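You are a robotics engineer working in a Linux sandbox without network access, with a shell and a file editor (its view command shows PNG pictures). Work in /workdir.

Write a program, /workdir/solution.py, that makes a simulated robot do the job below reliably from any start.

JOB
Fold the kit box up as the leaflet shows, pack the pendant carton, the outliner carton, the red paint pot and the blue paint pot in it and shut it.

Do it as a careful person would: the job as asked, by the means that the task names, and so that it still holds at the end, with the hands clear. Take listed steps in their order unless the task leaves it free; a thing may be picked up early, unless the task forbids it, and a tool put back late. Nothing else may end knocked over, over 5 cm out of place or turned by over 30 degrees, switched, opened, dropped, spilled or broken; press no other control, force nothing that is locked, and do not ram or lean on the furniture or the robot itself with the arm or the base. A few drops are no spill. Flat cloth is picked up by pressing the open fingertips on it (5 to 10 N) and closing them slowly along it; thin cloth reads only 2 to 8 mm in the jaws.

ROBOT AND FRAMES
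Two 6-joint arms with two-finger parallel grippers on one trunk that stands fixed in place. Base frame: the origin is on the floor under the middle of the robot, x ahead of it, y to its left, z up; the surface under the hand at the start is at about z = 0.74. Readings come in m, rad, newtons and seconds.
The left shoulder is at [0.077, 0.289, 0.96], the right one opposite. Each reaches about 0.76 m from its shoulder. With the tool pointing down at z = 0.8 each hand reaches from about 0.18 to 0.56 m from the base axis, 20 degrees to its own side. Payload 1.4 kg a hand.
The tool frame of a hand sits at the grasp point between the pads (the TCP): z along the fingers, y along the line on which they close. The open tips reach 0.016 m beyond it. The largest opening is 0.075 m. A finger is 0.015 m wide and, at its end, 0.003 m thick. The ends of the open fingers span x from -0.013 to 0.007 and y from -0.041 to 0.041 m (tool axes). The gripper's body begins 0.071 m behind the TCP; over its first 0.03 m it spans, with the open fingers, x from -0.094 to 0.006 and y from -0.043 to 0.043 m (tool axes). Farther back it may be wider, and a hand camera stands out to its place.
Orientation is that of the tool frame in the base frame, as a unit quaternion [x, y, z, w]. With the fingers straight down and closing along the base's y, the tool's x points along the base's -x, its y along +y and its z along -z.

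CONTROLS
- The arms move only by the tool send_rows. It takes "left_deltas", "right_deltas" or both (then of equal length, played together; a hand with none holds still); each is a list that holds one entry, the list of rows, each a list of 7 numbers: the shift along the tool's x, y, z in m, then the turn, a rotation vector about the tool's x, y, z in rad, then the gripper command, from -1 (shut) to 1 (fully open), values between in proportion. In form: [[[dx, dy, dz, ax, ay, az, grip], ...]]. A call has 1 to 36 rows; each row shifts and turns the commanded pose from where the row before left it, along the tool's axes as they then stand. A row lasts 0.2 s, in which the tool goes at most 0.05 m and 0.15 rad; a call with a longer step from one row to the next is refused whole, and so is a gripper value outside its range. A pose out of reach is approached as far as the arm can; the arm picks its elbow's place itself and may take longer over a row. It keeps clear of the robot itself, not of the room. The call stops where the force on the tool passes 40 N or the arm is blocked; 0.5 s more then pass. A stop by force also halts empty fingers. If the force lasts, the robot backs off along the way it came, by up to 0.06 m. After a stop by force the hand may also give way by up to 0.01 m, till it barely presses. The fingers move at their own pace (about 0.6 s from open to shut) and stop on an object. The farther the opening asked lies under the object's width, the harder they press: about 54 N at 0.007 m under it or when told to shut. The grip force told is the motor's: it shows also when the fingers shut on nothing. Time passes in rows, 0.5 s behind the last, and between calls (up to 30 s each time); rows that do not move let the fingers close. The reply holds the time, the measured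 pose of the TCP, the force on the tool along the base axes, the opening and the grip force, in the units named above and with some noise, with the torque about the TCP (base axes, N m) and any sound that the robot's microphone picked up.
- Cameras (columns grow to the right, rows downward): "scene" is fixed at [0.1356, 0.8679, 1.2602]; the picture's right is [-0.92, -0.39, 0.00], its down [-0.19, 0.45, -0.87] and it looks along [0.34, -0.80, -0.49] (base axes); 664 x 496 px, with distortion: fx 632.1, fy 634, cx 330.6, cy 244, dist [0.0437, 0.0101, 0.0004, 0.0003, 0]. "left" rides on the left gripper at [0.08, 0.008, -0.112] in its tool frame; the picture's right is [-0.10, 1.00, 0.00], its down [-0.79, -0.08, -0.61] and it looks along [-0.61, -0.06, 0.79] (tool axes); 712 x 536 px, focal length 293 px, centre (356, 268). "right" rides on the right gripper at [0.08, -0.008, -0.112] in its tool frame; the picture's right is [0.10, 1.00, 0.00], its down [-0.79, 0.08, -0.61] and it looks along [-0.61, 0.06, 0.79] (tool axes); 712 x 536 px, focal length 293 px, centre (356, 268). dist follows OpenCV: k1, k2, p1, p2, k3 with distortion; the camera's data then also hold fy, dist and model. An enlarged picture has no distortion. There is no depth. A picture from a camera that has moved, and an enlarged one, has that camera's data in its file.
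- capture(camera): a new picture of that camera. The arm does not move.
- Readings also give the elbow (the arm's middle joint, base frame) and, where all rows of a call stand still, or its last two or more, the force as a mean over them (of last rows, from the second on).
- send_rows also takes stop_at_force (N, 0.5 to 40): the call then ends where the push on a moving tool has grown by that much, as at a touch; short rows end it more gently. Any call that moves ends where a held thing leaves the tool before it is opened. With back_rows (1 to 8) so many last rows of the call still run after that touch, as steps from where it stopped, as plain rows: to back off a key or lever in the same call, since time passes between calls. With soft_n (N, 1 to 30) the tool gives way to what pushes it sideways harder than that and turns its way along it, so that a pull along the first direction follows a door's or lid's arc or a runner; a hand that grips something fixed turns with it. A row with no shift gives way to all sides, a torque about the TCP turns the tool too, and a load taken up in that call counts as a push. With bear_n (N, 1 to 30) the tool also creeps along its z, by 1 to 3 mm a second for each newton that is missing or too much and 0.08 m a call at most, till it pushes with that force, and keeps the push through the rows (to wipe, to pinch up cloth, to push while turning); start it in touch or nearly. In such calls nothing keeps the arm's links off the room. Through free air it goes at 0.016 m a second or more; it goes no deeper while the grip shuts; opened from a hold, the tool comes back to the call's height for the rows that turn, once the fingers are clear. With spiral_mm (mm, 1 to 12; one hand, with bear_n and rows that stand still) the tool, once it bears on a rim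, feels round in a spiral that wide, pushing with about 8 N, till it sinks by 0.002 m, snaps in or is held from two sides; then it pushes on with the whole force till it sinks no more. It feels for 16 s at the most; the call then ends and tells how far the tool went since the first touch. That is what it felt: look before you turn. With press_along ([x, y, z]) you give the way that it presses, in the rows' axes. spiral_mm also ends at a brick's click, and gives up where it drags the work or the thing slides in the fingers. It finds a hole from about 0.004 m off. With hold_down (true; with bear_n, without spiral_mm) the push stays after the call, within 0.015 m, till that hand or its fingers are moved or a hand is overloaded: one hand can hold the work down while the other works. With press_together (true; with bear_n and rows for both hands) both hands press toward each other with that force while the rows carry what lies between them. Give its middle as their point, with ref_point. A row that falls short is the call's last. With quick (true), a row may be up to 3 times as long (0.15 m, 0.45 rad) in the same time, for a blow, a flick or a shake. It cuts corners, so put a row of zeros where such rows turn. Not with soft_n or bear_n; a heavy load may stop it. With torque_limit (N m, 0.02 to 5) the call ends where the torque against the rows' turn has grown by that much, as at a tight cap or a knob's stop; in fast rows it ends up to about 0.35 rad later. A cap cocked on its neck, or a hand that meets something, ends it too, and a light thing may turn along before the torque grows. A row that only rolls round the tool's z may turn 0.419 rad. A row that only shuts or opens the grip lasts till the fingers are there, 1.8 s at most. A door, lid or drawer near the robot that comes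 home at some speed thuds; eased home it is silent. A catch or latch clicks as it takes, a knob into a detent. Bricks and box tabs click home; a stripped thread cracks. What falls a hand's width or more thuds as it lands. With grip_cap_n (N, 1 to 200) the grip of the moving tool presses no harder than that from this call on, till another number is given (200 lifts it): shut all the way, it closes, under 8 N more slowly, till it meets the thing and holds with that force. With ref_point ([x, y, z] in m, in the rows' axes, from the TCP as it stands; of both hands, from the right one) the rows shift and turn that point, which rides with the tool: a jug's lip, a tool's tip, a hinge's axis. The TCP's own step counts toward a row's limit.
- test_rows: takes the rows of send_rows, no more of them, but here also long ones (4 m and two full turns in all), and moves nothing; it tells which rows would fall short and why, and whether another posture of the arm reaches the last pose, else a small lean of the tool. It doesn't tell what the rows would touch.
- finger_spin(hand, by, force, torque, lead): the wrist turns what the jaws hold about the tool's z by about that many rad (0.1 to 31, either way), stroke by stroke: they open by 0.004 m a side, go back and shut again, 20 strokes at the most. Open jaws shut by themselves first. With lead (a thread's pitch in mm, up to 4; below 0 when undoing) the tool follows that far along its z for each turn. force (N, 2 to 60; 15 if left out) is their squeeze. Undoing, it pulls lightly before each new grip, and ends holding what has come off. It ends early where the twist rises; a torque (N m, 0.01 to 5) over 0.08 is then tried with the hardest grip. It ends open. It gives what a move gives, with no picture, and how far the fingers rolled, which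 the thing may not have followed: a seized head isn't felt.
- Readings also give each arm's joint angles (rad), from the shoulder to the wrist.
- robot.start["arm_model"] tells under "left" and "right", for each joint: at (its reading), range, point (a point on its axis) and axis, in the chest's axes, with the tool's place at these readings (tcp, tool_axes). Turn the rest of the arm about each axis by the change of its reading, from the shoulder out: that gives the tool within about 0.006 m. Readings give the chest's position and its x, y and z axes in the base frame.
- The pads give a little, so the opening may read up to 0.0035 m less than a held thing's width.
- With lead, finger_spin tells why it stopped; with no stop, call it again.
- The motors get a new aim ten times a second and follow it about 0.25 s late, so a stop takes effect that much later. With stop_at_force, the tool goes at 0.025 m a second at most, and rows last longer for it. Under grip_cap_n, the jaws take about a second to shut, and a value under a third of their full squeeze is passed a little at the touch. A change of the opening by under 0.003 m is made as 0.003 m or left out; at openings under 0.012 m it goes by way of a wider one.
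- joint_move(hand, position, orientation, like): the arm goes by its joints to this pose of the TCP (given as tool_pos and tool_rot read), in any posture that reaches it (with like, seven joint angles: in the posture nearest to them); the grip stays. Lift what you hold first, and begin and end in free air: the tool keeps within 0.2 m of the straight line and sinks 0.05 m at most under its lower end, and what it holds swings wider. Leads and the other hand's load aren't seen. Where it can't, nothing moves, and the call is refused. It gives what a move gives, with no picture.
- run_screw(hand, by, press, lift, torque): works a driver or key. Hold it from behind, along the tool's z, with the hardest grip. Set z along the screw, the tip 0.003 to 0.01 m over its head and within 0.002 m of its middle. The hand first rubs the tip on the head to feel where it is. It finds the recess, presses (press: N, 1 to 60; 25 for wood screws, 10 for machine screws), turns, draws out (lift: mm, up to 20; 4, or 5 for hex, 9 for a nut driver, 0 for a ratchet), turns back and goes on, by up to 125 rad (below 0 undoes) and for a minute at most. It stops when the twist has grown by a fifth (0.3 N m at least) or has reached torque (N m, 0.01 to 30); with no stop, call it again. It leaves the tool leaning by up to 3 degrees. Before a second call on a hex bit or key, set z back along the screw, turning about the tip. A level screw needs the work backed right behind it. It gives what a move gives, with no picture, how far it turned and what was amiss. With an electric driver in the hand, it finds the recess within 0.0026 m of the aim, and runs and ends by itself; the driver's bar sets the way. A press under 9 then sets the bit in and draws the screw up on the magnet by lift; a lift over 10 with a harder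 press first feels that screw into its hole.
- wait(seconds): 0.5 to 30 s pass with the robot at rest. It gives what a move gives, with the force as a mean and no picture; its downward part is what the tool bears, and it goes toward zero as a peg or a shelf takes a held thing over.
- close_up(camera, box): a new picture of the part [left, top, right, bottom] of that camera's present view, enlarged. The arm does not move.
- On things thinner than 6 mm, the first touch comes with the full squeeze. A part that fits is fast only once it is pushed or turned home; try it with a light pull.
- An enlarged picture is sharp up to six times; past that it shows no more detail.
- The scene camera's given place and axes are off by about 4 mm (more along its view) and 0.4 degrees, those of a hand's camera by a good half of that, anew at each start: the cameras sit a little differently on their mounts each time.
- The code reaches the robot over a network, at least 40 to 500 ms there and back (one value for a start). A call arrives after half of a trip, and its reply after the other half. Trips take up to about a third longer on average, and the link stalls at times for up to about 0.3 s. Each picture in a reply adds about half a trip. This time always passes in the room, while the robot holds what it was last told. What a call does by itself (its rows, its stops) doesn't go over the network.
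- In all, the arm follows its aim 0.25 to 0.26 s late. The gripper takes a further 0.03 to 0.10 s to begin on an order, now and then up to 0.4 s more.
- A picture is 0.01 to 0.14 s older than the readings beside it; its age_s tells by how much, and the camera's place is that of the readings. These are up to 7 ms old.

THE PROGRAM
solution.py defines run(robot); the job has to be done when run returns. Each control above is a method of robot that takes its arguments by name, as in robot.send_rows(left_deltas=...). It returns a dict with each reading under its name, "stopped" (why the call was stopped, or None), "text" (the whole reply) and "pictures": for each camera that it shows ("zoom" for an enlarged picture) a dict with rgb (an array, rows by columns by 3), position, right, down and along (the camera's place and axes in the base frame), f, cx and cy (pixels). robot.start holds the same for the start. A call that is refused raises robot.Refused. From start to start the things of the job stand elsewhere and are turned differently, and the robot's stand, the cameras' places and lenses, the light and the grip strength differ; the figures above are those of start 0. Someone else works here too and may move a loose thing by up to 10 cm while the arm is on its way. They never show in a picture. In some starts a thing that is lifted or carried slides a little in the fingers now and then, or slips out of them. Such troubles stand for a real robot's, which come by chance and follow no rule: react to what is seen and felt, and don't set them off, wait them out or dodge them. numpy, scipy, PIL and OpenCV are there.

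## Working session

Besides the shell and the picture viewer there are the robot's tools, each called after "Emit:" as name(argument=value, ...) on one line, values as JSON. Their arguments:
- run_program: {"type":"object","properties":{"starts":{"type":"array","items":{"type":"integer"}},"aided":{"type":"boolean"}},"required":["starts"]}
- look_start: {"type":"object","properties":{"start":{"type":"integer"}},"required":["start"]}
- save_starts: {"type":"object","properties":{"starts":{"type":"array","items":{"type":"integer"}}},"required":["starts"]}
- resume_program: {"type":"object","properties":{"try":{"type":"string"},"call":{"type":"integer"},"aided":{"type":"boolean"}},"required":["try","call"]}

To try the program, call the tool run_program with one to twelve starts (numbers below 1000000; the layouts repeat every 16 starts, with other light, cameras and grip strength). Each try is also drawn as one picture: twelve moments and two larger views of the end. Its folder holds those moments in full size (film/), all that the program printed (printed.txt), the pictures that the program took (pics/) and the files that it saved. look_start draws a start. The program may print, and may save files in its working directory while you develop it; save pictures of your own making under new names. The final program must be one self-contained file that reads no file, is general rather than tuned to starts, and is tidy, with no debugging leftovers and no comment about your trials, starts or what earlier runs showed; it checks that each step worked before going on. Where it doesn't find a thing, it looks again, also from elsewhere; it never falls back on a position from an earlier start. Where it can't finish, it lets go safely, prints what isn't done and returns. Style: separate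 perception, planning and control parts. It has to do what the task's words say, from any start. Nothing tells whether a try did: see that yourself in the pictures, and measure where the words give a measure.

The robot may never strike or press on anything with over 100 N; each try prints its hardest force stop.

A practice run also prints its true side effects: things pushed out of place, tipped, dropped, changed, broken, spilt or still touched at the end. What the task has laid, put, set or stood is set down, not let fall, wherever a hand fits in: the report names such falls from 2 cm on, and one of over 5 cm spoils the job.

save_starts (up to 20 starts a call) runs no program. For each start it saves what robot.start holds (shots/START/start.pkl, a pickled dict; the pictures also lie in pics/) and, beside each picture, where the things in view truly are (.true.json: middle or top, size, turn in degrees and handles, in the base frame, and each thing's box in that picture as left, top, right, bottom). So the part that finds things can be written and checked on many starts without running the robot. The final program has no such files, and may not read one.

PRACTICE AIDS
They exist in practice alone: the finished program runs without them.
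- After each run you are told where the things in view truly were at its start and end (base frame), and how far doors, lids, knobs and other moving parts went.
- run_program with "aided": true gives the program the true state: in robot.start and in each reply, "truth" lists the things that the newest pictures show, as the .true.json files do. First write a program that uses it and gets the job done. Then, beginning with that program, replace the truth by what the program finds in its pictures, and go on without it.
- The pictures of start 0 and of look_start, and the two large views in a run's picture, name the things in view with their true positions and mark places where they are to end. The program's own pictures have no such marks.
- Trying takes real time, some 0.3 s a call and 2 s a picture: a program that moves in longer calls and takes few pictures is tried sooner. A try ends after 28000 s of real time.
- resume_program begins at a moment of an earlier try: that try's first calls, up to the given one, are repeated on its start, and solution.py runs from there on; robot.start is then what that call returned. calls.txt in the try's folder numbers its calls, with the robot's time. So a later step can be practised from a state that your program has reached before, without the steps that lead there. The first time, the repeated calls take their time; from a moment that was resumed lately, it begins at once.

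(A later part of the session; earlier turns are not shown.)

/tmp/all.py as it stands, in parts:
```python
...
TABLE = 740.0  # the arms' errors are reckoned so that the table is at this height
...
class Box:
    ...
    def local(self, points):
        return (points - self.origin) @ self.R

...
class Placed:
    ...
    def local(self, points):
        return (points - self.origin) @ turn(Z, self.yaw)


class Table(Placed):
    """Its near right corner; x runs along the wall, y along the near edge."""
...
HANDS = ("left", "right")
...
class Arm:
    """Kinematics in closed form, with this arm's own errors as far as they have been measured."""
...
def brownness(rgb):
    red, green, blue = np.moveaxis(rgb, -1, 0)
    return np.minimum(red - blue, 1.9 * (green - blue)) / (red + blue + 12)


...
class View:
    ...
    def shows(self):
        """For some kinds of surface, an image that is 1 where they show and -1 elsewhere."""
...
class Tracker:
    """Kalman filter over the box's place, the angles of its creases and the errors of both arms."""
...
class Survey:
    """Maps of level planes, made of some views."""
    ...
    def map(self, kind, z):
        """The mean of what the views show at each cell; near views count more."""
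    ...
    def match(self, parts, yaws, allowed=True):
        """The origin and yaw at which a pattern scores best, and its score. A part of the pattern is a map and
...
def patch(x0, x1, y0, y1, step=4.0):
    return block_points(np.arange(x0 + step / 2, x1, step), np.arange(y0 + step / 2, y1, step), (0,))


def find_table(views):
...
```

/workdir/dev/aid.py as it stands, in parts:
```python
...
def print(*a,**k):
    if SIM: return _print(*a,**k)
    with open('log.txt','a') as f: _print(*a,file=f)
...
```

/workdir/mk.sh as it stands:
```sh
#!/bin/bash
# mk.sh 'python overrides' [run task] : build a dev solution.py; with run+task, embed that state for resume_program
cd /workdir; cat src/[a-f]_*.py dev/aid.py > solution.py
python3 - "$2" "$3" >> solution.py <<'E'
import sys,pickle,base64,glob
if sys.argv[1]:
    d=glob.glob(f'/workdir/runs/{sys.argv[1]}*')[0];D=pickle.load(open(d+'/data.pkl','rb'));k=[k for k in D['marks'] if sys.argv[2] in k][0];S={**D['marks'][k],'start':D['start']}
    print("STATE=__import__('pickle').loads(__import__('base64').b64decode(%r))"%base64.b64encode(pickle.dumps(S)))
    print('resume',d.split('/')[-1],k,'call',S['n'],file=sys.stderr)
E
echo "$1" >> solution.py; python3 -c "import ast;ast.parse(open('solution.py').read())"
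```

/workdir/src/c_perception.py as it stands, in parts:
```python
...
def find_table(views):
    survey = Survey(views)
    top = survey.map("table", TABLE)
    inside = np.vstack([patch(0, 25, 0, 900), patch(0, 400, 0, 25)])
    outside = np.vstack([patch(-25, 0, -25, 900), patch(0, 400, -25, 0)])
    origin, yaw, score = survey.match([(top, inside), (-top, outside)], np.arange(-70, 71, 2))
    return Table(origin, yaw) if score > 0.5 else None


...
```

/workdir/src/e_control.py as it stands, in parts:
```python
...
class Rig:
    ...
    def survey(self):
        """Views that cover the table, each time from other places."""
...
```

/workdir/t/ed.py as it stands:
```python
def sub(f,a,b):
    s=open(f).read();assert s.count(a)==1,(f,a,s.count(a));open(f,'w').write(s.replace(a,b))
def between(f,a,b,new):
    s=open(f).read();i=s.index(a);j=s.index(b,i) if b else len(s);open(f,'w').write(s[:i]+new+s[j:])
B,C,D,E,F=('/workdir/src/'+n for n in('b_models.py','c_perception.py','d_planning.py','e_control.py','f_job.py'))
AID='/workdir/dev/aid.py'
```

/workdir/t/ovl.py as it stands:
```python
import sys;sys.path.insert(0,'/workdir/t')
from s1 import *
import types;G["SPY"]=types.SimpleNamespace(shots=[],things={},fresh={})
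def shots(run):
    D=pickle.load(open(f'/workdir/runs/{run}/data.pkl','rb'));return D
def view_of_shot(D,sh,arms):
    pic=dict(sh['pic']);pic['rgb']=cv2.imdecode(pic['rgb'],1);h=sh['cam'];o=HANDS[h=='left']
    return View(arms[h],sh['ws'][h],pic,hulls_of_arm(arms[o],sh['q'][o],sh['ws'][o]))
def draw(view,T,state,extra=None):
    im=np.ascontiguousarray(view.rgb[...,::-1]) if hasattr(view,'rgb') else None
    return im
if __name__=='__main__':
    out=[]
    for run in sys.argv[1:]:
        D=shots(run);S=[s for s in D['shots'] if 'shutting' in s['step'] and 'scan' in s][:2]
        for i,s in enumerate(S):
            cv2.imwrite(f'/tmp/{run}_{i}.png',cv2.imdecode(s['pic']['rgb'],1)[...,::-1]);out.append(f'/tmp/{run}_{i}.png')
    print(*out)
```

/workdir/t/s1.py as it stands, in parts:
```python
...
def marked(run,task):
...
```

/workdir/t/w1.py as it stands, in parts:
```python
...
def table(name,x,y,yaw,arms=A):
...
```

```bash
cd /workdir/t; cat > wl.py <<'E'
from ovl import *
ims=[]
for run in ('068_start27','068_start20','068_start42','068_start24'):
    D=shots(run);arms={h:Arm(h,D['start']) for h in HANDS};T=Tracker(arms)
    views=[view_of_shot(D,s,arms) for s in D['shots'][:3]]
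    m=Survey(views).map('table',TABLE);im=np.uint8((m[::-1,::-1]+1)*127);ims.append(cv2.cvtColor(im,cv2.COLOR_GRAY2BGR))
    if run[-2:]=='27': pics=[cv2.resize(np.uint8(np.clip(v.rgb,0,255))[...,::-1],(426,320)) for v in views]
top=np.hstack(ims);bot=np.hstack(pics);cv2.imwrite('/tmp/m.png',np.vstack([top[:,:bot.shape[1]],bot]))
E
python3 wl.py
```

```text
(no output)
```

View /tmp/m.png

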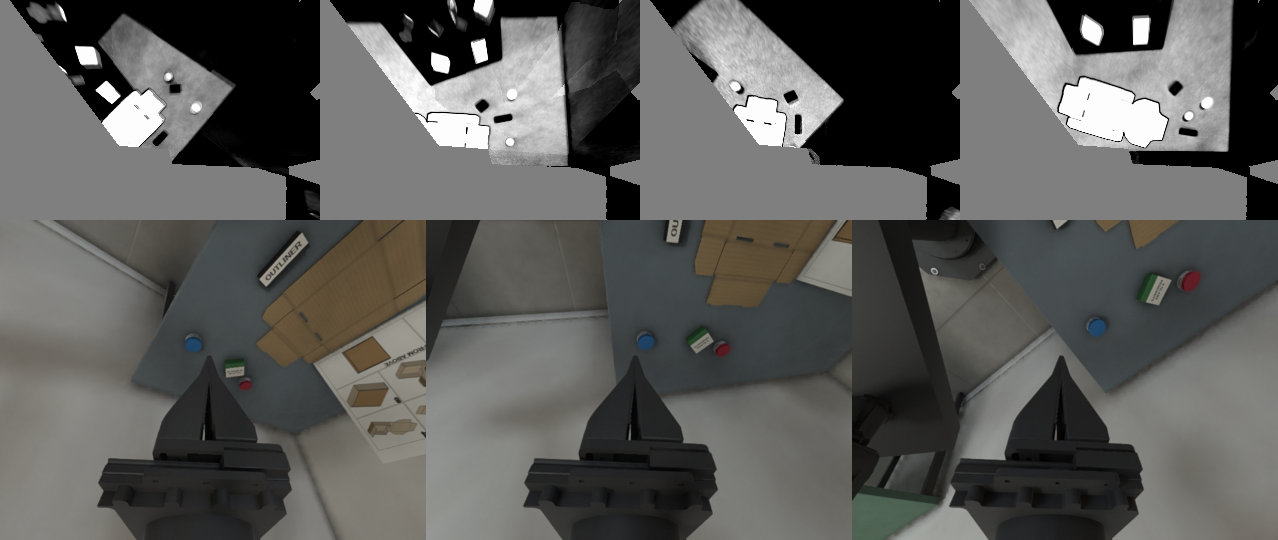

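```bash
cd /workdir/t; cat > e71.py <<'E'
from ed import *
sub(C,"""    top = survey.map("table", TABLE)
    inside =""","""    top = survey.map("table", TABLE)
    top[top == 0] = -0.6  # what no view shows is hardly ever table
    inside =""")
sub(C,"""    origin, yaw, score = survey.match([(top, inside), (-top, outside)], np.arange(-70, 71, 2))
    return Table(origin, yaw) if score > 0.5 else None""","""    on_the_right = (survey.grid[..., 0] > 50) & (survey.grid[..., 0] < 850) & (survey.grid[..., 1] < -100)
    origin, yaw, score = survey.match([(top, inside), (-top, outside)], np.arange(-70, 71, 2), on_the_right)
    return Table(origin, yaw) if score > 0.35 else None""")
E
python3 e71.py; cd ..; ./mk.sh ''; cd t; cat > wl2.py <<'E'
from ovl import *
import glob,os
SC=[]
m0=Survey.match
def m(*a,**k): r=m0(*a,**k);SC.append(r[2]);return r
Survey.match=m
def one(d):
    run=os.path.basename(d);D=shots(run);arms={h:Arm(h,D['start']) for h in HANDS};T=Tracker(arms);out=[]
    S=list(D['marks'].values())[0];_,room,_=marked(run,S['task'])
    for sel in ([slice(3),slice(3,11)] if run[:3]=='068' else [slice(8)]):
        for dim in (0,0.025):
            views=[view_of_shot(D,s,arms) for s in D['shots'][sel]]
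            for v in views:
                brown=brownness(cv2.GaussianBlur(v.rgb,(0,0),1.5))+dim;v.shows['table']=np.clip((np.maximum(-brown,brown-0.11)-0.04)/0.04,-1,1)*v.free
            t=find_table(views);out.append('%s %.2f'%(t and '%d,%d,%d'%(*room.table.local(t.origin)[:2],t.yaw-room.table.yaw),SC[-1]))
    return run[-2:]+': '+' | '.join(out)
if __name__=='__main__':
    with Pool(2) as p:
        R=p.map(one,sorted(glob.glob('/workdir/runs/068_*'))+sorted(glob.glob('/workdir/runs/06[34]_*')))
        print(*R[:6],sep='\n');print(*R[6:],sep=';  ')
E
python3 wl2.py
```

```text
  table 3 (array([ 280, -555]), np.int64(-2))
  table 3 (array([ 280, -550]), np.int64(-2))
  table 8 (array([ 295, -585]), np.int64(0))
  table 8 (array([ 295, -210]), np.int64(0))
  table 3 (array([ 495, -225]), np.int64(46))
  table 3 (array([ 495, -220]), np.int64(46))
  table 8 (array([ 495, -230]), np.int64(46))
  table 8 (array([ 490, -225]), np.int64(46))
  table 8 (array([ 495, -230]), np.int64(46))
  table 8 (array([ 495, -230]), np.int64(46))
  table 8 (array([ 240, -415]), np.int64(0))
  table 8 (array([ 240, -415]), np.int64(0))
  table 8 (array([ 210, -590]), np.int64(2))
  table 8 (array([ 235, -155]), np.int64(2))
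  table 8 (array([ 295, -530]), np.int64(0))
  table 8 (array([ 295, -105]), np.int64(0))
  table 8 (array([ 180, -415]), np.int64(0))
  table 8 (array([ 180, -415]), np.int64(0))
  table 8 (array([ 220, -460]), np.int64(-2))
  table 8 (array([ 220, -460]), np.int64(-2))
  table 8 (array([ 500, -230]), np.int64(46))
  table 8 (array([ 500, -230]), np.int64(46))
  table 8 (array([ 580, -185]), np.int64(38))
  table 8 (array([ 625, -245]), np.int64(38))
  table 8 (array([ 235, -420]), np.int64(0))
  table 8 (array([ 235, -225]), np.int64(0))
  table 8 (array([ 295, -580]), np.int64(0))
  table 8 (array([ 295, -280]), np.int64(0))
  table 8 (array([ 200, -575]), np.int64(0))
  table 8 (array([ 235, -160]), np.int64(2))
  table 8 (array([ 295, -520]), np.int64(0))
  table 8 (array([ 295, -520]), np.int64(0))
  table 8 (array([ 185, -415]), np.int64(0))
  table 8 (array([ 185, -170]), np.int64(0))
  table 8 (array([ 220, -460]), np.int64(-2))
  table 8 (array([ 240, -205]), np.int64(0))
  table 3 (array([ 280, -435]), np.int64(2))
  table 3 (array([ 225, -415]), np.int64(-4))
  table 8 (array([ 180, -415]), np.int64(0))
  table 8 (array([ 180, -415]), np.int64(0))
  table 3 (array([ 240, -540]), np.int64(-2))
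  table 3 (array([ 240, -540]), np.int64(-2))
  table 8 (array([ 255, -575]), np.int64(2))
  table 8 (array([ 245, -230]), np.int64(2))
  table 3 (array([ 495, -225]), np.int64(46))
  table 3 (array([ 495, -220]), np.int64(46))
  table 8 (array([ 495, -225]), np.int64(46))
  table 8 (array([ 495, -225]), np.int64(46))
  table 3 (array([ 550, -355]), np.int64(52))
  table 3 None
  table 8 (array([ 580, -185]), np.int64(38))
  table 8 (array([ 615, -230]), np.int64(38))
  table 8 (array([ 250, -530]), np.int64(2))
  table 8 (array([ 250, -525]), np.int64(2))
  table 8 (array([ 215, -445]), np.int64(2))
  table 8 (array([ 280, -430]), np.int64(-4))
  table 8 (array([ 255, -575]), np.int64(2))
  table 8 (array([ 245, -240]), np.int64(2))
  table 8 (array([ 230, -475]), np.int64(0))
  table 8 (array([ 230, -110]), np.int64(0))
  table 8 (array([ 195, -470]), np.int64(0))
  table 8 (array([ 195, -470]), np.int64(0))
  table 8 (array([ 300, -170]), np.int64(2))
  table 8 (array([ 280, -170]), np.int64(0))
  table 8 (array([ 235, -415]), np.int64(0))
  table 8 (array([ 235, -220]), np.int64(0))
  table 8 (array([ 225, -530]), np.int64(-2))
  table 8 (array([ 240, -225]), np.int64(0))
  table 8 (array([ 240, -525]), np.int64(0))
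  table 8 (array([ 235, -105]), np.int64(-2))
  table 8 (array([ 255, -575]), np.int64(2))
  table 8 (array([ 245, -240]), np.int64(2))
20: 90,-15,2 0.60 | 35,5,-4 0.50 | -10,5,0 0.94 | -10,5,0 0.63
24: 0,40,-2 0.93 | 0,40,-2 0.51 | 15,5,2 0.99 | 5,350,2 0.69
26: 10,10,2 0.67 | 13,14,2 0.36 | 10,10,2 0.69 | 10,10,2 0.43
27: 10,24,8 0.54 | None 0.31 | 149,126,-6 0.38 | 143,69,-6 0.45
29: -10,20,-2 0.95 | -10,25,-2 0.50 | 5,-10,0 0.98 | 5,365,0 0.73
42: 14,7,2 0.74 | 17,10,2 0.44 | 10,3,2 0.72 | 10,10,2 0.45
10: 10,10,2 0.67 | 10,10,2 0.41;  16: 0,15,0 0.96 | 0,15,0 0.65;  18: 20,-15,2 0.91 | 45,420,2 0.75;  19: 5,-5,0 1.18 | 5,420,0 0.72;  20: -10,5,0 0.94 | -10,5,0 0.62;  21: -20,15,-2 1.20 | -20,15,-2 0.75;  22: 15,-10,2 0.95 | 15,-5,2 0.59;  23: 25,-15,2 0.75 | 90,0,-4 0.48;  24: 15,5,2 0.99 | 5,340,2 0.69;  25: -5,0,0 1.16 | -5,365,0 0.87;  26: 14,7,2 0.71 | 14,7,2 0.44;  27: 146,122,-6 0.39 | 137,48,-6 0.44;  28: -5,10,0 1.13 | -5,205,0 0.79;  29: 5,-5,0 1.01 | 5,295,0 0.74;  30: 0,0,0 0.84 | 0,0,0 0.53;  31: 10,355,2 0.87 | -10,355,0 0.72;  32: -5,10,0 0.95 | -5,205,0 0.61;  33: -15,-5,-2 1.01 | 0,300,0 0.65;  34: 5,0,0 0.80 | 40,415,2 0.75;  35: 5,5,0 1.25 | 5,5,0 0.80;  36: -5,10,0 0.90 | -5,255,0 0.69;  37: -20,20,-2 1.10 | 0,275,0 0.67;  38: 0,0,0 1.09 | -5,420,-2 0.75;  40: 15,5,2 1.09 | 5,340,2 0.73
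```

```bash
cd /workdir && grep -n "def find_table" -A95 src/c_perception.py
```

```text
507:def find_table(views):
508-    survey = Survey(views)
509-    top = survey.map("table", TABLE)
510-    top[top == 0] = -0.6  # what no view shows is hardly ever table
511-    inside = np.vstack([patch(0, 25, 0, 900), patch(0, 400, 0, 25)])
512-    outside = np.vstack([patch(-25, 0, -25, 900), patch(0, 400, -25, 0)])
513-    on_the_right = (survey.grid[..., 0] > 50) & (survey.grid[..., 0] < 850) & (survey.grid[..., 1] < -100)
514-    origin, yaw, score = survey.match([(top, inside), (-top, outside)], np.arange(-70, 71, 2), on_the_right)
515-    return Table(origin, yaw) if score > 0.35 else None
516-
517-
518-def find_leaflet(views, table):
519-    survey, half = Survey(views), Leaflet.WIDTH / 2
520-    top = survey.map("table", TABLE)
521-    ends = np.vstack([patch(-10, 10, y, y + 25) for y in (half + 5, -half - 30)])
522-    parts = [(-top, patch(0, 15, -half, half)), (top, patch(-15, 0, -half, half)), (top / 2, ends)]
523-    on_table = table.support(survey.points(TABLE)) > 150
524-    origin, yaw, score = survey.match(parts, table.yaw + np.arange(-50, 51, 2), on_table)
525-    return Leaflet(origin, yaw) if score > 1.0 else None
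526-
527-
528-def locate_box(views, box, swivel):
529-    """Searches the whole table for a box that is folded like this one, and turned by no more than swivel."""
530-    survey, points = Survey(views), box.moved(0, 0, 0).cloud()
531-    levels = 25 * np.round((points[:, 2] - TABLE) / 25)
532-    parts = [(survey.map("card", TABLE + level) * np.float32(np.mean(levels == level)), points[levels == level])
533-             for level in set(levels)]
534-    origin, yaw, score = survey.match(parts, box.yaw + np.arange(-swivel, swivel, 4))
535-    return box.moved(*origin[:2], yaw) if score > 0.25 else None
536-
537-
538-def item_pattern(survey, item, z, band):
539-    """The rim of the label or lid of an item that stands at height z, inside and outside."""
540-    (length, width, height), grid = item.size, patch(-60, 60, -60, 60, survey.cell / 2)
541-    if item.label:
542-        shift = (width - item.label) / 2 * bool(item.colour)
543-        beyond = (np.abs(grid[:, :2] - (0, shift)) - (length / 2, item.label / 2)).max(1)
544-        image = survey.map("light", z + height)
545-    else:
546-        beyond = np.linalg.norm(grid, axis=1) - length / 2
547-        image = survey.map(item.colour, z + height - 3) / 2
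548-    parts = [(image, grid[(beyond < 0) & (beyond > -band)]), (-image, grid[(beyond > 0) & (beyond < band)])]
549-    if item.label and item.colour:
550-        stripe = patch(-length / 2, length / 2, -width / 2, width / 2 - item.label, survey.cell / 2)
551-        parts.append((survey.map(item.colour, z + height) * 0.3, stripe))
552-    return parts
553-
554-
555-def measure_item(view, item, doubt=15):
556-    """The item's exact place, if the view shows it about where it is thought to be."""
557-    survey = Survey([view], item.origin[:2], (doubt + 56,) * 2, 1.0)
558-    near = np.linalg.norm(survey.grid - item.origin[:2], axis=-1) < doubt
559-    yaws = item.yaw + np.arange(-16, 17, 2) if item.label else [0]
560-    origin, yaw, score = survey.match(item_pattern(survey, item, item.origin[2], 3), yaws, near)
561-    return replace(item, origin=vec(*origin[:2], item.origin[2]), yaw=yaw) if score > 0.4 else None
562-
563-
564-def find_item(views, item, possible):
565-    """Searches the places that are possible."""
566-    survey = Survey(views, (430, 0), (350, 600), 3.0)
567-    yaws = range(-180, 180, 10) if item.label else [0]
568-    origin, yaw, score = survey.match(item_pattern(survey, item, TABLE, 7), yaws, possible(survey.points(TABLE)))
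569-    return replace(item, origin=origin, yaw=yaw) if score > 0.3 else None
```

```bash
cd /workdir && cat t/wl2.py && cat t/e71.py && tail -30 dev/aid.py && grep -n "def find_wall" -B2 -A75 src/e_control.py; grep -n "find_wall\|find_table\|def take_stock\|def find_everything" src/*.py
```

```text
from ovl import *
import glob,os
SC=[]
m0=Survey.match
def m(*a,**k): r=m0(*a,**k);SC.append(r[2]);return r
Survey.match=m
def one(d):
    run=os.path.basename(d);D=shots(run);arms={h:Arm(h,D['start']) for h in HANDS};T=Tracker(arms);out=[]
    S=list(D['marks'].values())[0];_,room,_=marked(run,S['task'])
    for sel in ([slice(3),slice(3,11)] if run[:3]=='068' else [slice(8)]):
        for dim in (0,0.025):
            views=[view_of_shot(D,s,arms) for s in D['shots'][sel]]
            for v in views:
                brown=brownness(cv2.GaussianBlur(v.rgb,(0,0),1.5))+dim;v.shows['table']=np.clip((np.maximum(-brown,brown-0.11)-0.04)/0.04,-1,1)*v.free
            t=find_table(views);out.append('%s %.2f'%(t and '%d,%d,%d'%(*room.table.local(t.origin)[:2],t.yaw-room.table.yaw),SC[-1]))
    return run[-2:]+': '+' | '.join(out)
if __name__=='__main__':
    with Pool(2) as p:
        R=p.map(one,sorted(glob.glob('/workdir/runs/068_*'))+sorted(glob.glob('/workdir/runs/06[34]_*')))
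        print(*R[:6],sep='\n');print(*R[6:],sep=';  ')
from ed import *
sub(C,"""    top = survey.map("table", TABLE)
    inside =""","""    top = survey.map("table", TABLE)
    top[top == 0] = -0.6  # what no view shows is hardly ever table
    inside =""")
sub(C,"""    origin, yaw, score = survey.match([(top, inside), (-top, outside)], np.arange(-70, 71, 2))
    return Table(origin, yaw) if score > 0.5 else None""","""    on_the_right = (survey.grid[..., 0] > 50) & (survey.grid[..., 0] < 850) & (survey.grid[..., 1] < -100)
    origin, yaw, score = survey.match([(top, inside), (-top, outside)], np.arange(-70, 71, 2), on_the_right)
    return Table(origin, yaw) if score > 0.35 else None""")
    print(f'    r{roll:.0f} read {np.degrees(np.arcsin(-l.side*Rr[2,1])):.1f} true {np.degrees(np.arcsin(-l.side*R[2,1])):.1f} w{w:.1f} f{h.squeeze:.1f} anchor out {(a-f)@out:.1f} z {a[2]:.1f} free out {(b-f)@out:.1f} z {b[2]:.1f} slid {(B.origin-lv.rig.room.box.origin)@l.out:.0f} F',I(h.link.readings[h.name+'_contact_force']),'%.0f%%'%(100*m),*['%.0f'%SPY.fresh.get(n,-99) for n in names])
hook(Levering,'press',None,_press)
def _push(pu,*a): p=pu.plan;print('  push',p.hand,'%.2f'%p.score,desc(p.path[1].R),desc(p.path[len(p.path)//2].R),*(['hold',I(pu.box.local(p.holder.p)[:2]),desc(p.holder.R)] if p.holder else []))
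hook(Pushing,'hold_down',_push);hook(Pushing,'stop_with',_push)
def _step(r,pu,goal):
    if not verb(): return
    h=pu.hand;B=pu.box;zoom(h.where()-10*Z,120);W=WATCH or [n for n in CREASES if SPY.fresh.get(n,0)>3]
    print('   ',I(B.local(goal.p)),'e',I(B.local(h.where())-B.local(goal.p+pu.shift)),'F',I(h.pushing()@B.R),'sl',I((pu.slid()@B.R)[:2]),I(B.local(SPY.box().origin)[:2]),' '.join(f"{SHORT(n)}={SPY.fresh[n]:.0f}" for n in W if n in SPY.fresh))
hook(Pushing,'step',None,_step)
hook(None,'slide_box',lambda rig,p:print('  slide',p.hand,'%.2f'%p.score,I(rig.room.box.local(p.path[1].p)),'by',I(p.path[-2].p-p.path[1].p)[:2]))
def _car(c): p=c.plan;print('  carry',p.item.name[:4],p.hand,'%.2f'%p.score,I(p.item.origin[:2]),desc(p.goal(p.item).R),'->',I(p.target.origin),desc(p.goal(p.target).R))
hook(Carrying,'run',_car)
def _item(r,view,item,*a):
    t=SPY.things.get(item.name);print('    seen',r and (I(r.origin-item.origin)[:2],I(r.yaw-item.yaw)),'w%.1f'%view.opening,*(['true',I(np.array(t['centre'])*1e3-item.origin-item.size[2]/2*Z),t['tilt']] if t else []))
hook(None,'measure_item',None,_item)
def _sq(r,la,cap):
    if not verb(): return
    h,o=la.hand,la.holder;B=la.box;zoom(B.at(0,-78,40),110);F=lambda x:I(-np.array(x.link.readings[x.name+'_contact_force'])@B.R)
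    print('    cap',cap,'w%.1f S%.0f'%(h.opening,h.squeeze),'pin',I(B.local(h.where())),F(h),'oth',np.round(B.local(o.where()),1),I(o.force[2]),I(o.pushing()@B.R),F(o),'lag',I(np.linalg.norm(o.arm.pose(o.command)[0]-o.arm.pose(o.q)[0])),'box',I(B.local(SPY.box().origin)[:2]),' '.join(f"{SHORT(n)}={SPY.fresh[n]:.0f}" for n in('front','top','inner','side+','side-') if n in SPY.fresh))
hook(Latching,'squeeze',None,_sq);hook(Latching,'pinch',None,lambda r,la:_sq(r,la,'pinched'))
hook(Latching,'press_home',lambda la:print('    press',desc(la.press.R)))
hook(None,'pull_item',lambda rig,p,it:print('  pull',it.name[:4],p.hand,'%.2f'%p.score,I(it.origin[:2]),desc(p.path[0].R),'->',I(p.path[2].p[:2])))
def _mf(r,v,B): print('    flap %.0f'%r,'edge',I(np.array(flap_edge(B.folded({'flap':r})))))
hook(None,'measure_flap',None,_mf)
def _meas(r,cl,ang): r=cl.rig.room.box;print('    ajar',I(cl.box.local(r.origin)[:2]),I(r.origin[:2]-SPY.box().origin[:2]),angles(r,['back','lid','flap']),'edge',I(np.array(flap_edge(r))),SHARES[-1])
hook(Closing,'measure',None,_meas)
def _sw(r,h,*a):
    if np.abs(h.lag()).max()>.025: print('    lag',h.name,np.round(h.lag()*1e3))
hook(Hand,'swing',None,_sw);hook(Hand,'regain',lambda h:print('    regain',h.name,np.round(h.lag()*1e3)))
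hook(None,'find_table',None,lambda r,v:print('  table',len(v),r and (I(r.origin[:2]),r.yaw)))
294-        self.room.box = self.tracker.box()
295-
296:    def find_wall(self, lean):
297-        """The wall may be near on the right, so the right hand looks for it before it leaves the middle."""
298-        hand, views = self.hands["right"], []
299-        self.park(self.other(hand))
300-        for yaw in (-10, -45, -80):
301-            self.travel(hand, Goal(self.LOOKOUT * (1, -1, 1), tool_turn(yaw, lean), 0 * X, 0.0))
302-            views.append(self.view(hand))
303-        self.room.table = find_table(views)
304-        if self.room.table is None:
305-            raise Trouble("the table's corner is not to be seen")
306-
307-    def survey(self):
308-        """Views that cover the table, each time from other places."""
309-        views, shift = [], next(self.survey_shifts)
310-        for hand in self.hands.values():
311-            side = -hand.arm.mirror[1]
312-            self.park(self.other(hand))
313-            for p, yaw, lean_x, lean_y in self.SURVEY:
314-                places = np.linspace(p + shift, self.LOOKOUT, 6) * (1, side, 1)
315-                turns = np.array([tool_turn(side * yaw, lean_x, side * lean_y)] * len(places))
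316-                free = ease(hand.arm, self.room, places, turns, 0 * X, 0, working=False, room_for=100.0) > 0.45
317-                if free.any():
318-                    self.travel(hand, Goal(places[free.argmax()], turns[0], 0 * X, 0.0))
319-                    views.append(self.view(hand))
320-        return views
321-
322-    def view_of(self, target, cost, hands=HANDS, opening=0.0):
323-        arms = {name: self.arms[name] for name in hands}
324-        name, q = plan_view(arms, self.room, target, opening, self.parked_spheres(), cost)
325-        hand = self.hands[name]
326-        way = np.linspace(hand.aim, q, 4)
327-        self.make_way(hand, np.vstack([np.column_stack(hand.arm.spheres(each, opening)) for each in way]))
328-        self.swing(hand, q, opening)
329-        return self.view(hand)
330-
331-    def best_view(self, target, wanted, earlier=(), hands=HANDS, opening=0.0):
332-        """A view from a new place that tells about the wanted parts of the tracker's state."""
333-        def cost(name, q):
334-            eye = self.arms[name].camera_pose(q)[0]
335-            return (20 * sum(np.linalg.norm(eye - view.camera().eye) < 100 for view in earlier)
336-                    + self.tracker.foresee(name, q, free[name], wanted))
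337-
338-        free = {name: free_pixels(Camera(arm.lens, arm.lens_turn, arm.focal, arm.centre), hand_hulls(opening))
339-                for name, arm in self.arms.items()}
340-        return self.view_of(target, cost, hands, opening)
341-
342-    def view_from_above(self, target):
343-        return self.view_of(target, lambda name, q: np.linalg.norm((self.arms[name].camera_pose(q)[0] - target)[:2]))
344-
345-    def find_box(self, views):
346-        box = locate_box(views, self.tracker.box(), 180)
347-        if box is not None:
348-            self.expect(box, 15, 4)
349-        return box is not None and self.confirm(views)
350-
351-    def find_item(self, views, name, wrong=()):
352-        """Where the views show an item, apart from the other items and from the wrong places."""
353-        def possible(points):
354-            taken = [other.distance(points + 10 * Z) < 5 for other in (*room.items.values(), *wrong)]
355-            return (room.table.support(points) > -12) & (room.leaflet.distance(points) > 10) & ~np.any(taken, 0)
356-
357-        room = self.room
358-        room.items.pop(name, None)
359-        item = find_item(views, next(item for item in ITEMS if item.name == name), possible)
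360-        if item is not None:
361-            in_box = np.abs(room.box.local(item.origin)).max() < 75
362-            room.items[name] = replace(item, origin=item.origin + CARD * Z * in_box)
363-        return item is not None
364-
365-    def check_item(self, view, item, doubt=15):
366-        measured = measure_item(view, item, doubt)
367-        if measured is None:
368-            raise Trouble(f"the {item.name} is not where it should be")
369-        self.room.items[item.name] = measured
370-        return measured
371-
src/c_perception.py:507:def find_table(views):
src/e_control.py:296:    def find_wall(self, lean):
src/e_control.py:303:        self.room.table = find_table(views)
src/f_job.py:33:    def find_everything(self, views):
src/f_job.py:36:            room.table = find_table(views) or room.table
src/f_job.py:40:    def take_stock(self):
src/f_job.py:45:                    rig.find_wall(lean)
```

```bash
cd /workdir && sed -n 1,90p src/f_job.py && grep -n "^class Survey" -A75 src/c_perception.py && grep -n '"table"' src/*.py && grep -n "def brownness" -A8 src/c_perception.py
```

```text
# ======================================================================================
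# The job
# ======================================================================================

FOLDING_PLACE, ROLLING_PLACE, SHUTTING_PLACE = (372, 40, 0), (372, 125, 14), (372, 15, 0)  # x, y and yaw of the box
FAR_WING_PLACE, NEAR_WING_PLACE = (395, 0, 22), (387, 18, -4)
PLACES = FOLDING_PLACE, ROLLING_PLACE, FAR_WING_PLACE, NEAR_WING_PLACE, SHUTTING_PLACE


@dataclass
class Step:
    """A fold: how it is planned and done, and how far it has come."""
    what: str
    place: tuple  # where the box lies best for it
    plan: callable  # of the room
    do: callable  # of the plan; gives the angles that creases should have afterward
    creases: tuple  # those that may end at any angle
    wanted: float  # angle of the first of them that needs no further attempt
    least: float  # angle with which the job goes on after several attempts
    good: float = 0.45  # score of a plan that is good enough
    needless: float = np.inf  # angle with which it is left out


class Job:
    NEAR = 14.0  # the box is not moved by less

    def __init__(self, robot):
        self.rig = Rig(robot)
        self.room, self.arms = self.rig.room, self.rig.arms

    def find_everything(self, views):
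        rig, room = self.rig, self.room
        if rig.find_box(views):
            room.table = find_table(views) or room.table
            room.leaflet = find_leaflet(views, room.table)
        return room.leaflet and all([rig.find_item(views, item.name) for item in ITEMS])

    def take_stock(self):
        rig, views = self.rig, []
        for lean in (-8, -18, -13):
            try:
                if self.room.table is None:
                    rig.find_wall(lean)
                views += rig.survey()
                if self.find_everything(views):
                    for hand in list(rig.hands.values())[::-1]:
                        rig.calibrate(hand)
                    return
            except Trouble as trouble:
                self.recover(trouble)
        raise Trouble("blank, table, leaflet and items were not all found")

    # --- Making room

    def move_item(self, name, plan_of, done):
        """Carries an item as planned till it is where it should be. One that cannot be taken is drawn away first,
        and one that fell is set down properly even if it fell into its place."""
        rig, room, fallen = self.rig, self.room, False
        for _ in range(8):
            item = room.items.get(name) or self.search(name)
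            carry = plan_of(item) if fallen or not done(item) else Transfer()
            if carry.score <= 0 and done(item):
                return
            pull = None if carry.score > 0 else plan_pull(self.arms, room, rig.parked_spheres(), item)
            try:
                if pull is None:
                    Carrying(rig, carry).run()
                elif pull.score > 0:
                    pull_item(rig, pull, item)
                else:
                    raise Trouble(f"no hand can get at the {name}")
                fallen = False
            except Trouble as trouble:
                room.attempt, fallen = room.attempt + 1, name not in room.items
                self.recover(trouble, 12)
                self.look_over(room.box)
                room.items.pop(name, None)
        raise Trouble(f"the {name} could not be put where it belongs")

    def search(self, name):
        """Looks for an item all over the table and in the box, and then closely at what seems to be it."""
        rig = self.rig
        for _ in range(2):
            views, wrong = rig.survey() + [rig.view_from_above(self.room.box.origin)], []
            while len(wrong) < 3 and rig.find_item(views, name, wrong):
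                wrong.append(self.room.items[name])
                with suppress(Trouble):
                    return rig.check_item(rig.view_from_above(wrong[-1].origin), wrong[-1])
464:class Survey:
465-    """Maps of level planes, made of some views."""
466-
467-    def __init__(self, views, middle=(450, 0), half=(550, 800), cell=5.0):
468-        self.views, self.cell = views, cell
469-        ticks = (m + np.arange(-h, h, cell) for m, h in zip(middle, half))
470-        self.grid = np.stack(np.meshgrid(*ticks, indexing="ij"), -1)
471-
472-    def points(self, z):
473-        return np.dstack([self.grid, np.full(self.grid.shape[:2], z)])
474-
475-    def map(self, kind, z):
476-        """The mean of what the views show at each cell; near views count more."""
477-        points, total, weight = self.points(z), 0.0, 1e-6
478-        for view in self.views:
479-            camera = view.camera()
480-            pixels, local = camera.project(points), camera.local(points)
481-            nearness = (400 / np.linalg.norm(local, axis=-1)) ** 3
482-            seen = (look_up(view.free, pixels) > 0.99) * (local[..., 2] > 40) * nearness
483-            total, weight = total + seen * look_up(view.shows[kind], pixels), weight + seen
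484-        return np.float32(total / weight)
485-
486-    def match(self, parts, yaws, allowed=True):
487-        """The origin and yaw at which a pattern scores best, and its score. A part of the pattern is a map and
488-        points (x, y); it scores the map's mean over them."""
489-        reach = int(max(np.linalg.norm(points[:, :2], axis=1).max() for _, points in parts) / self.cell) + 2
490-        best = (-np.inf, None, 0.0)
491-        for yaw in yaws:
492-            total = np.where(allowed, 0.0, -9.0)
493-            for image, points in parts:
494-                pattern = np.zeros((2 * reach + 1,) * 2, np.float32)
495-                cells = np.int32(np.round(points[:, :2] @ turn(Z, yaw)[:2, :2].T / self.cell)) + reach
496-                np.add.at(pattern, tuple(cells.T), 1 / len(points))
497-                total = total + cv2.filter2D(image, -1, pattern, borderType=cv2.BORDER_CONSTANT)
498-            if total.max() > best[0]:
499-                best = (total.max(), vec(*self.grid.reshape(-1, 2)[total.argmax()], TABLE), yaw)
500-        return best[1], best[2], best[0]
501-
502-
503-def patch(x0, x1, y0, y1, step=4.0):
504-    return block_points(np.arange(x0 + step / 2, x1, step), np.arange(y0 + step / 2, y1, step), (0,))
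505-
506-
507-def find_table(views):
508-    survey = Survey(views)
509-    top = survey.map("table", TABLE)
510-    top[top == 0] = -0.6  # what no view shows is hardly ever table
511-    inside = np.vstack([patch(0, 25, 0, 900), patch(0, 400, 0, 25)])
512-    outside = np.vstack([patch(-25, 0, -25, 900), patch(0, 400, -25, 0)])
513-    on_the_right = (survey.grid[..., 0] > 50) & (survey.grid[..., 0] < 850) & (survey.grid[..., 1] < -100)
514-    origin, yaw, score = survey.match([(top, inside), (-top, outside)], np.arange(-70, 71, 2), on_the_right)
515-    return Table(origin, yaw) if score > 0.35 else None
516-
517-
518-def find_leaflet(views, table):
519-    survey, half = Survey(views), Leaflet.WIDTH / 2
520-    top = survey.map("table", TABLE)
521-    ends = np.vstack([patch(-10, 10, y, y + 25) for y in (half + 5, -half - 30)])
522-    parts = [(-top, patch(0, 15, -half, half)), (top, patch(-15, 0, -half, half)), (top / 2, ends)]
523-    on_table = table.support(survey.points(TABLE)) > 150
524-    origin, yaw, score = survey.match(parts, table.yaw + np.arange(-50, 51, 2), on_table)
525-    return Leaflet(origin, yaw) if score > 1.0 else None
526-
527-
528-def locate_box(views, box, swivel):
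529-    """Searches the whole table for a box that is folded like this one, and turned by no more than swivel."""
530-    survey, points = Survey(views), box.moved(0, 0, 0).cloud()
531-    levels = 25 * np.round((points[:, 2] - TABLE) / 25)
532-    parts = [(survey.map("card", TABLE + level) * np.float32(np.mean(levels == level)), points[levels == level])
533-             for level in set(levels)]
534-    origin, yaw, score = survey.match(parts, box.yaw + np.arange(-swivel, swivel, 4))
535-    return box.moved(*origin[:2], yaw) if score > 0.25 else None
536-
537-
538-def item_pattern(survey, item, z, band):
539-    """The rim of the label or lid of an item that stands at height z, inside and outside."""
src/c_perception.py:91:                 "table": (np.maximum(-brown, brown - 0.11) - 0.04) / 0.04,
src/c_perception.py:509:    top = survey.map("table", TABLE)
src/c_perception.py:520:    top = survey.map("table", TABLE)
54:def brownness(rgb):
55-    red, green, blue = np.moveaxis(rgb, -1, 0)
56-    return np.minimum(red - blue, 1.9 * (green - blue)) / (red + blue + 12)
57-
58-
59-def free_pixels(camera, hulls):
60-    return np.float32(1 - cv2.dilate(camera.cover(hulls), np.ones((17, 17), np.uint8)))
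61-
62-
```

```bash
cd /workdir && sed -i '$ d' dev/aid.py && tail -2 dev/aid.py && ./mk.sh '' && cat > t/wl3.py <<'EOF'
from ovl import *
import glob,os
def ft(views,unseen,region=True):
    survey = Survey(views)
    top = survey.map("table", TABLE)
    top[top == 0] = unseen
    inside = np.vstack([patch(0, 25, 0, 900), patch(0, 400, 0, 25)])
    outside = np.vstack([patch(-25, 0, -25, 900), patch(0, 400, -25, 0)])
    on_the_right = (survey.grid[..., 0] > 50) & (survey.grid[..., 0] < 850) & (survey.grid[..., 1] < -100)
    return survey.match([(top, inside), (-top, outside)], np.arange(-70, 71, 2), on_the_right),top
def one(d):
    run=os.path.basename(d);D=shots(run);arms={h:Arm(h,D['start']) for h in HANDS};T=Tracker(arms);out=[];ims=[]
    S=list(D['marks'].values())[0];_,room,_=marked(run,S['task'])
    for sel in (slice(3),slice(0,11)):
        views=[view_of_shot(D,s,arms) for s in D['shots'][sel]]
        for unseen in (0,-0.2,-0.6):
            (o,y,s),top=ft(views,unseen);out.append('%d,%d,%d %.2f'%(*room.table.local(o)[:2],y-room.table.yaw,s))
            if unseen==0: ims.append(np.uint8(127+127*top[::-1,::-1]))
    return run[-2:]+': '+' | '.join(out),np.vstack(ims)
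if __name__=='__main__':
    with Pool(2) as p:
        R=p.map(one,sorted(glob.glob('/workdir/runs/068_*')))
        print(*[r[0] for r in R],sep='\n');cv2.imwrite('/tmp/m.png',np.hstack([r[1] for r in R]))
EOF
cd t && python3 wl3.py
```

```text
    if np.abs(h.lag()).max()>.025: print('    lag',h.name,np.round(h.lag()*1e3))
hook(Hand,'swing',None,_sw);hook(Hand,'regain',lambda h:print('    regain',h.name,np.round(h.lag()*1e3)))
20: 90,-15,2 0.52 | 90,-15,2 0.55 | 90,-15,2 0.60 | -5,-5,0 0.75 | -10,-5,0 0.78 | -10,-5,0 0.86
24: -5,40,-2 0.83 | -5,35,-2 0.86 | 0,40,-2 0.93 | 5,350,2 0.92 | 5,350,2 0.92 | 5,350,2 0.93
26: 10,10,2 0.68 | 10,10,2 0.68 | 10,10,2 0.67 | 10,10,2 0.71 | 10,10,2 0.71 | 10,10,2 0.70
27: 10,24,8 0.55 | 10,24,8 0.54 | 10,24,8 0.54 | -8,56,4 0.37 | -8,56,4 0.36 | -8,56,4 0.36
29: -10,20,-2 0.94 | -10,20,-2 0.94 | -10,20,-2 0.95 | 5,290,0 1.00 | 5,290,0 1.00 | 5,290,0 1.00
42: 14,7,2 0.75 | 14,7,2 0.75 | 14,7,2 0.74 | 14,7,2 0.74 | 14,7,2 0.74 | 14,7,2 0.74
```

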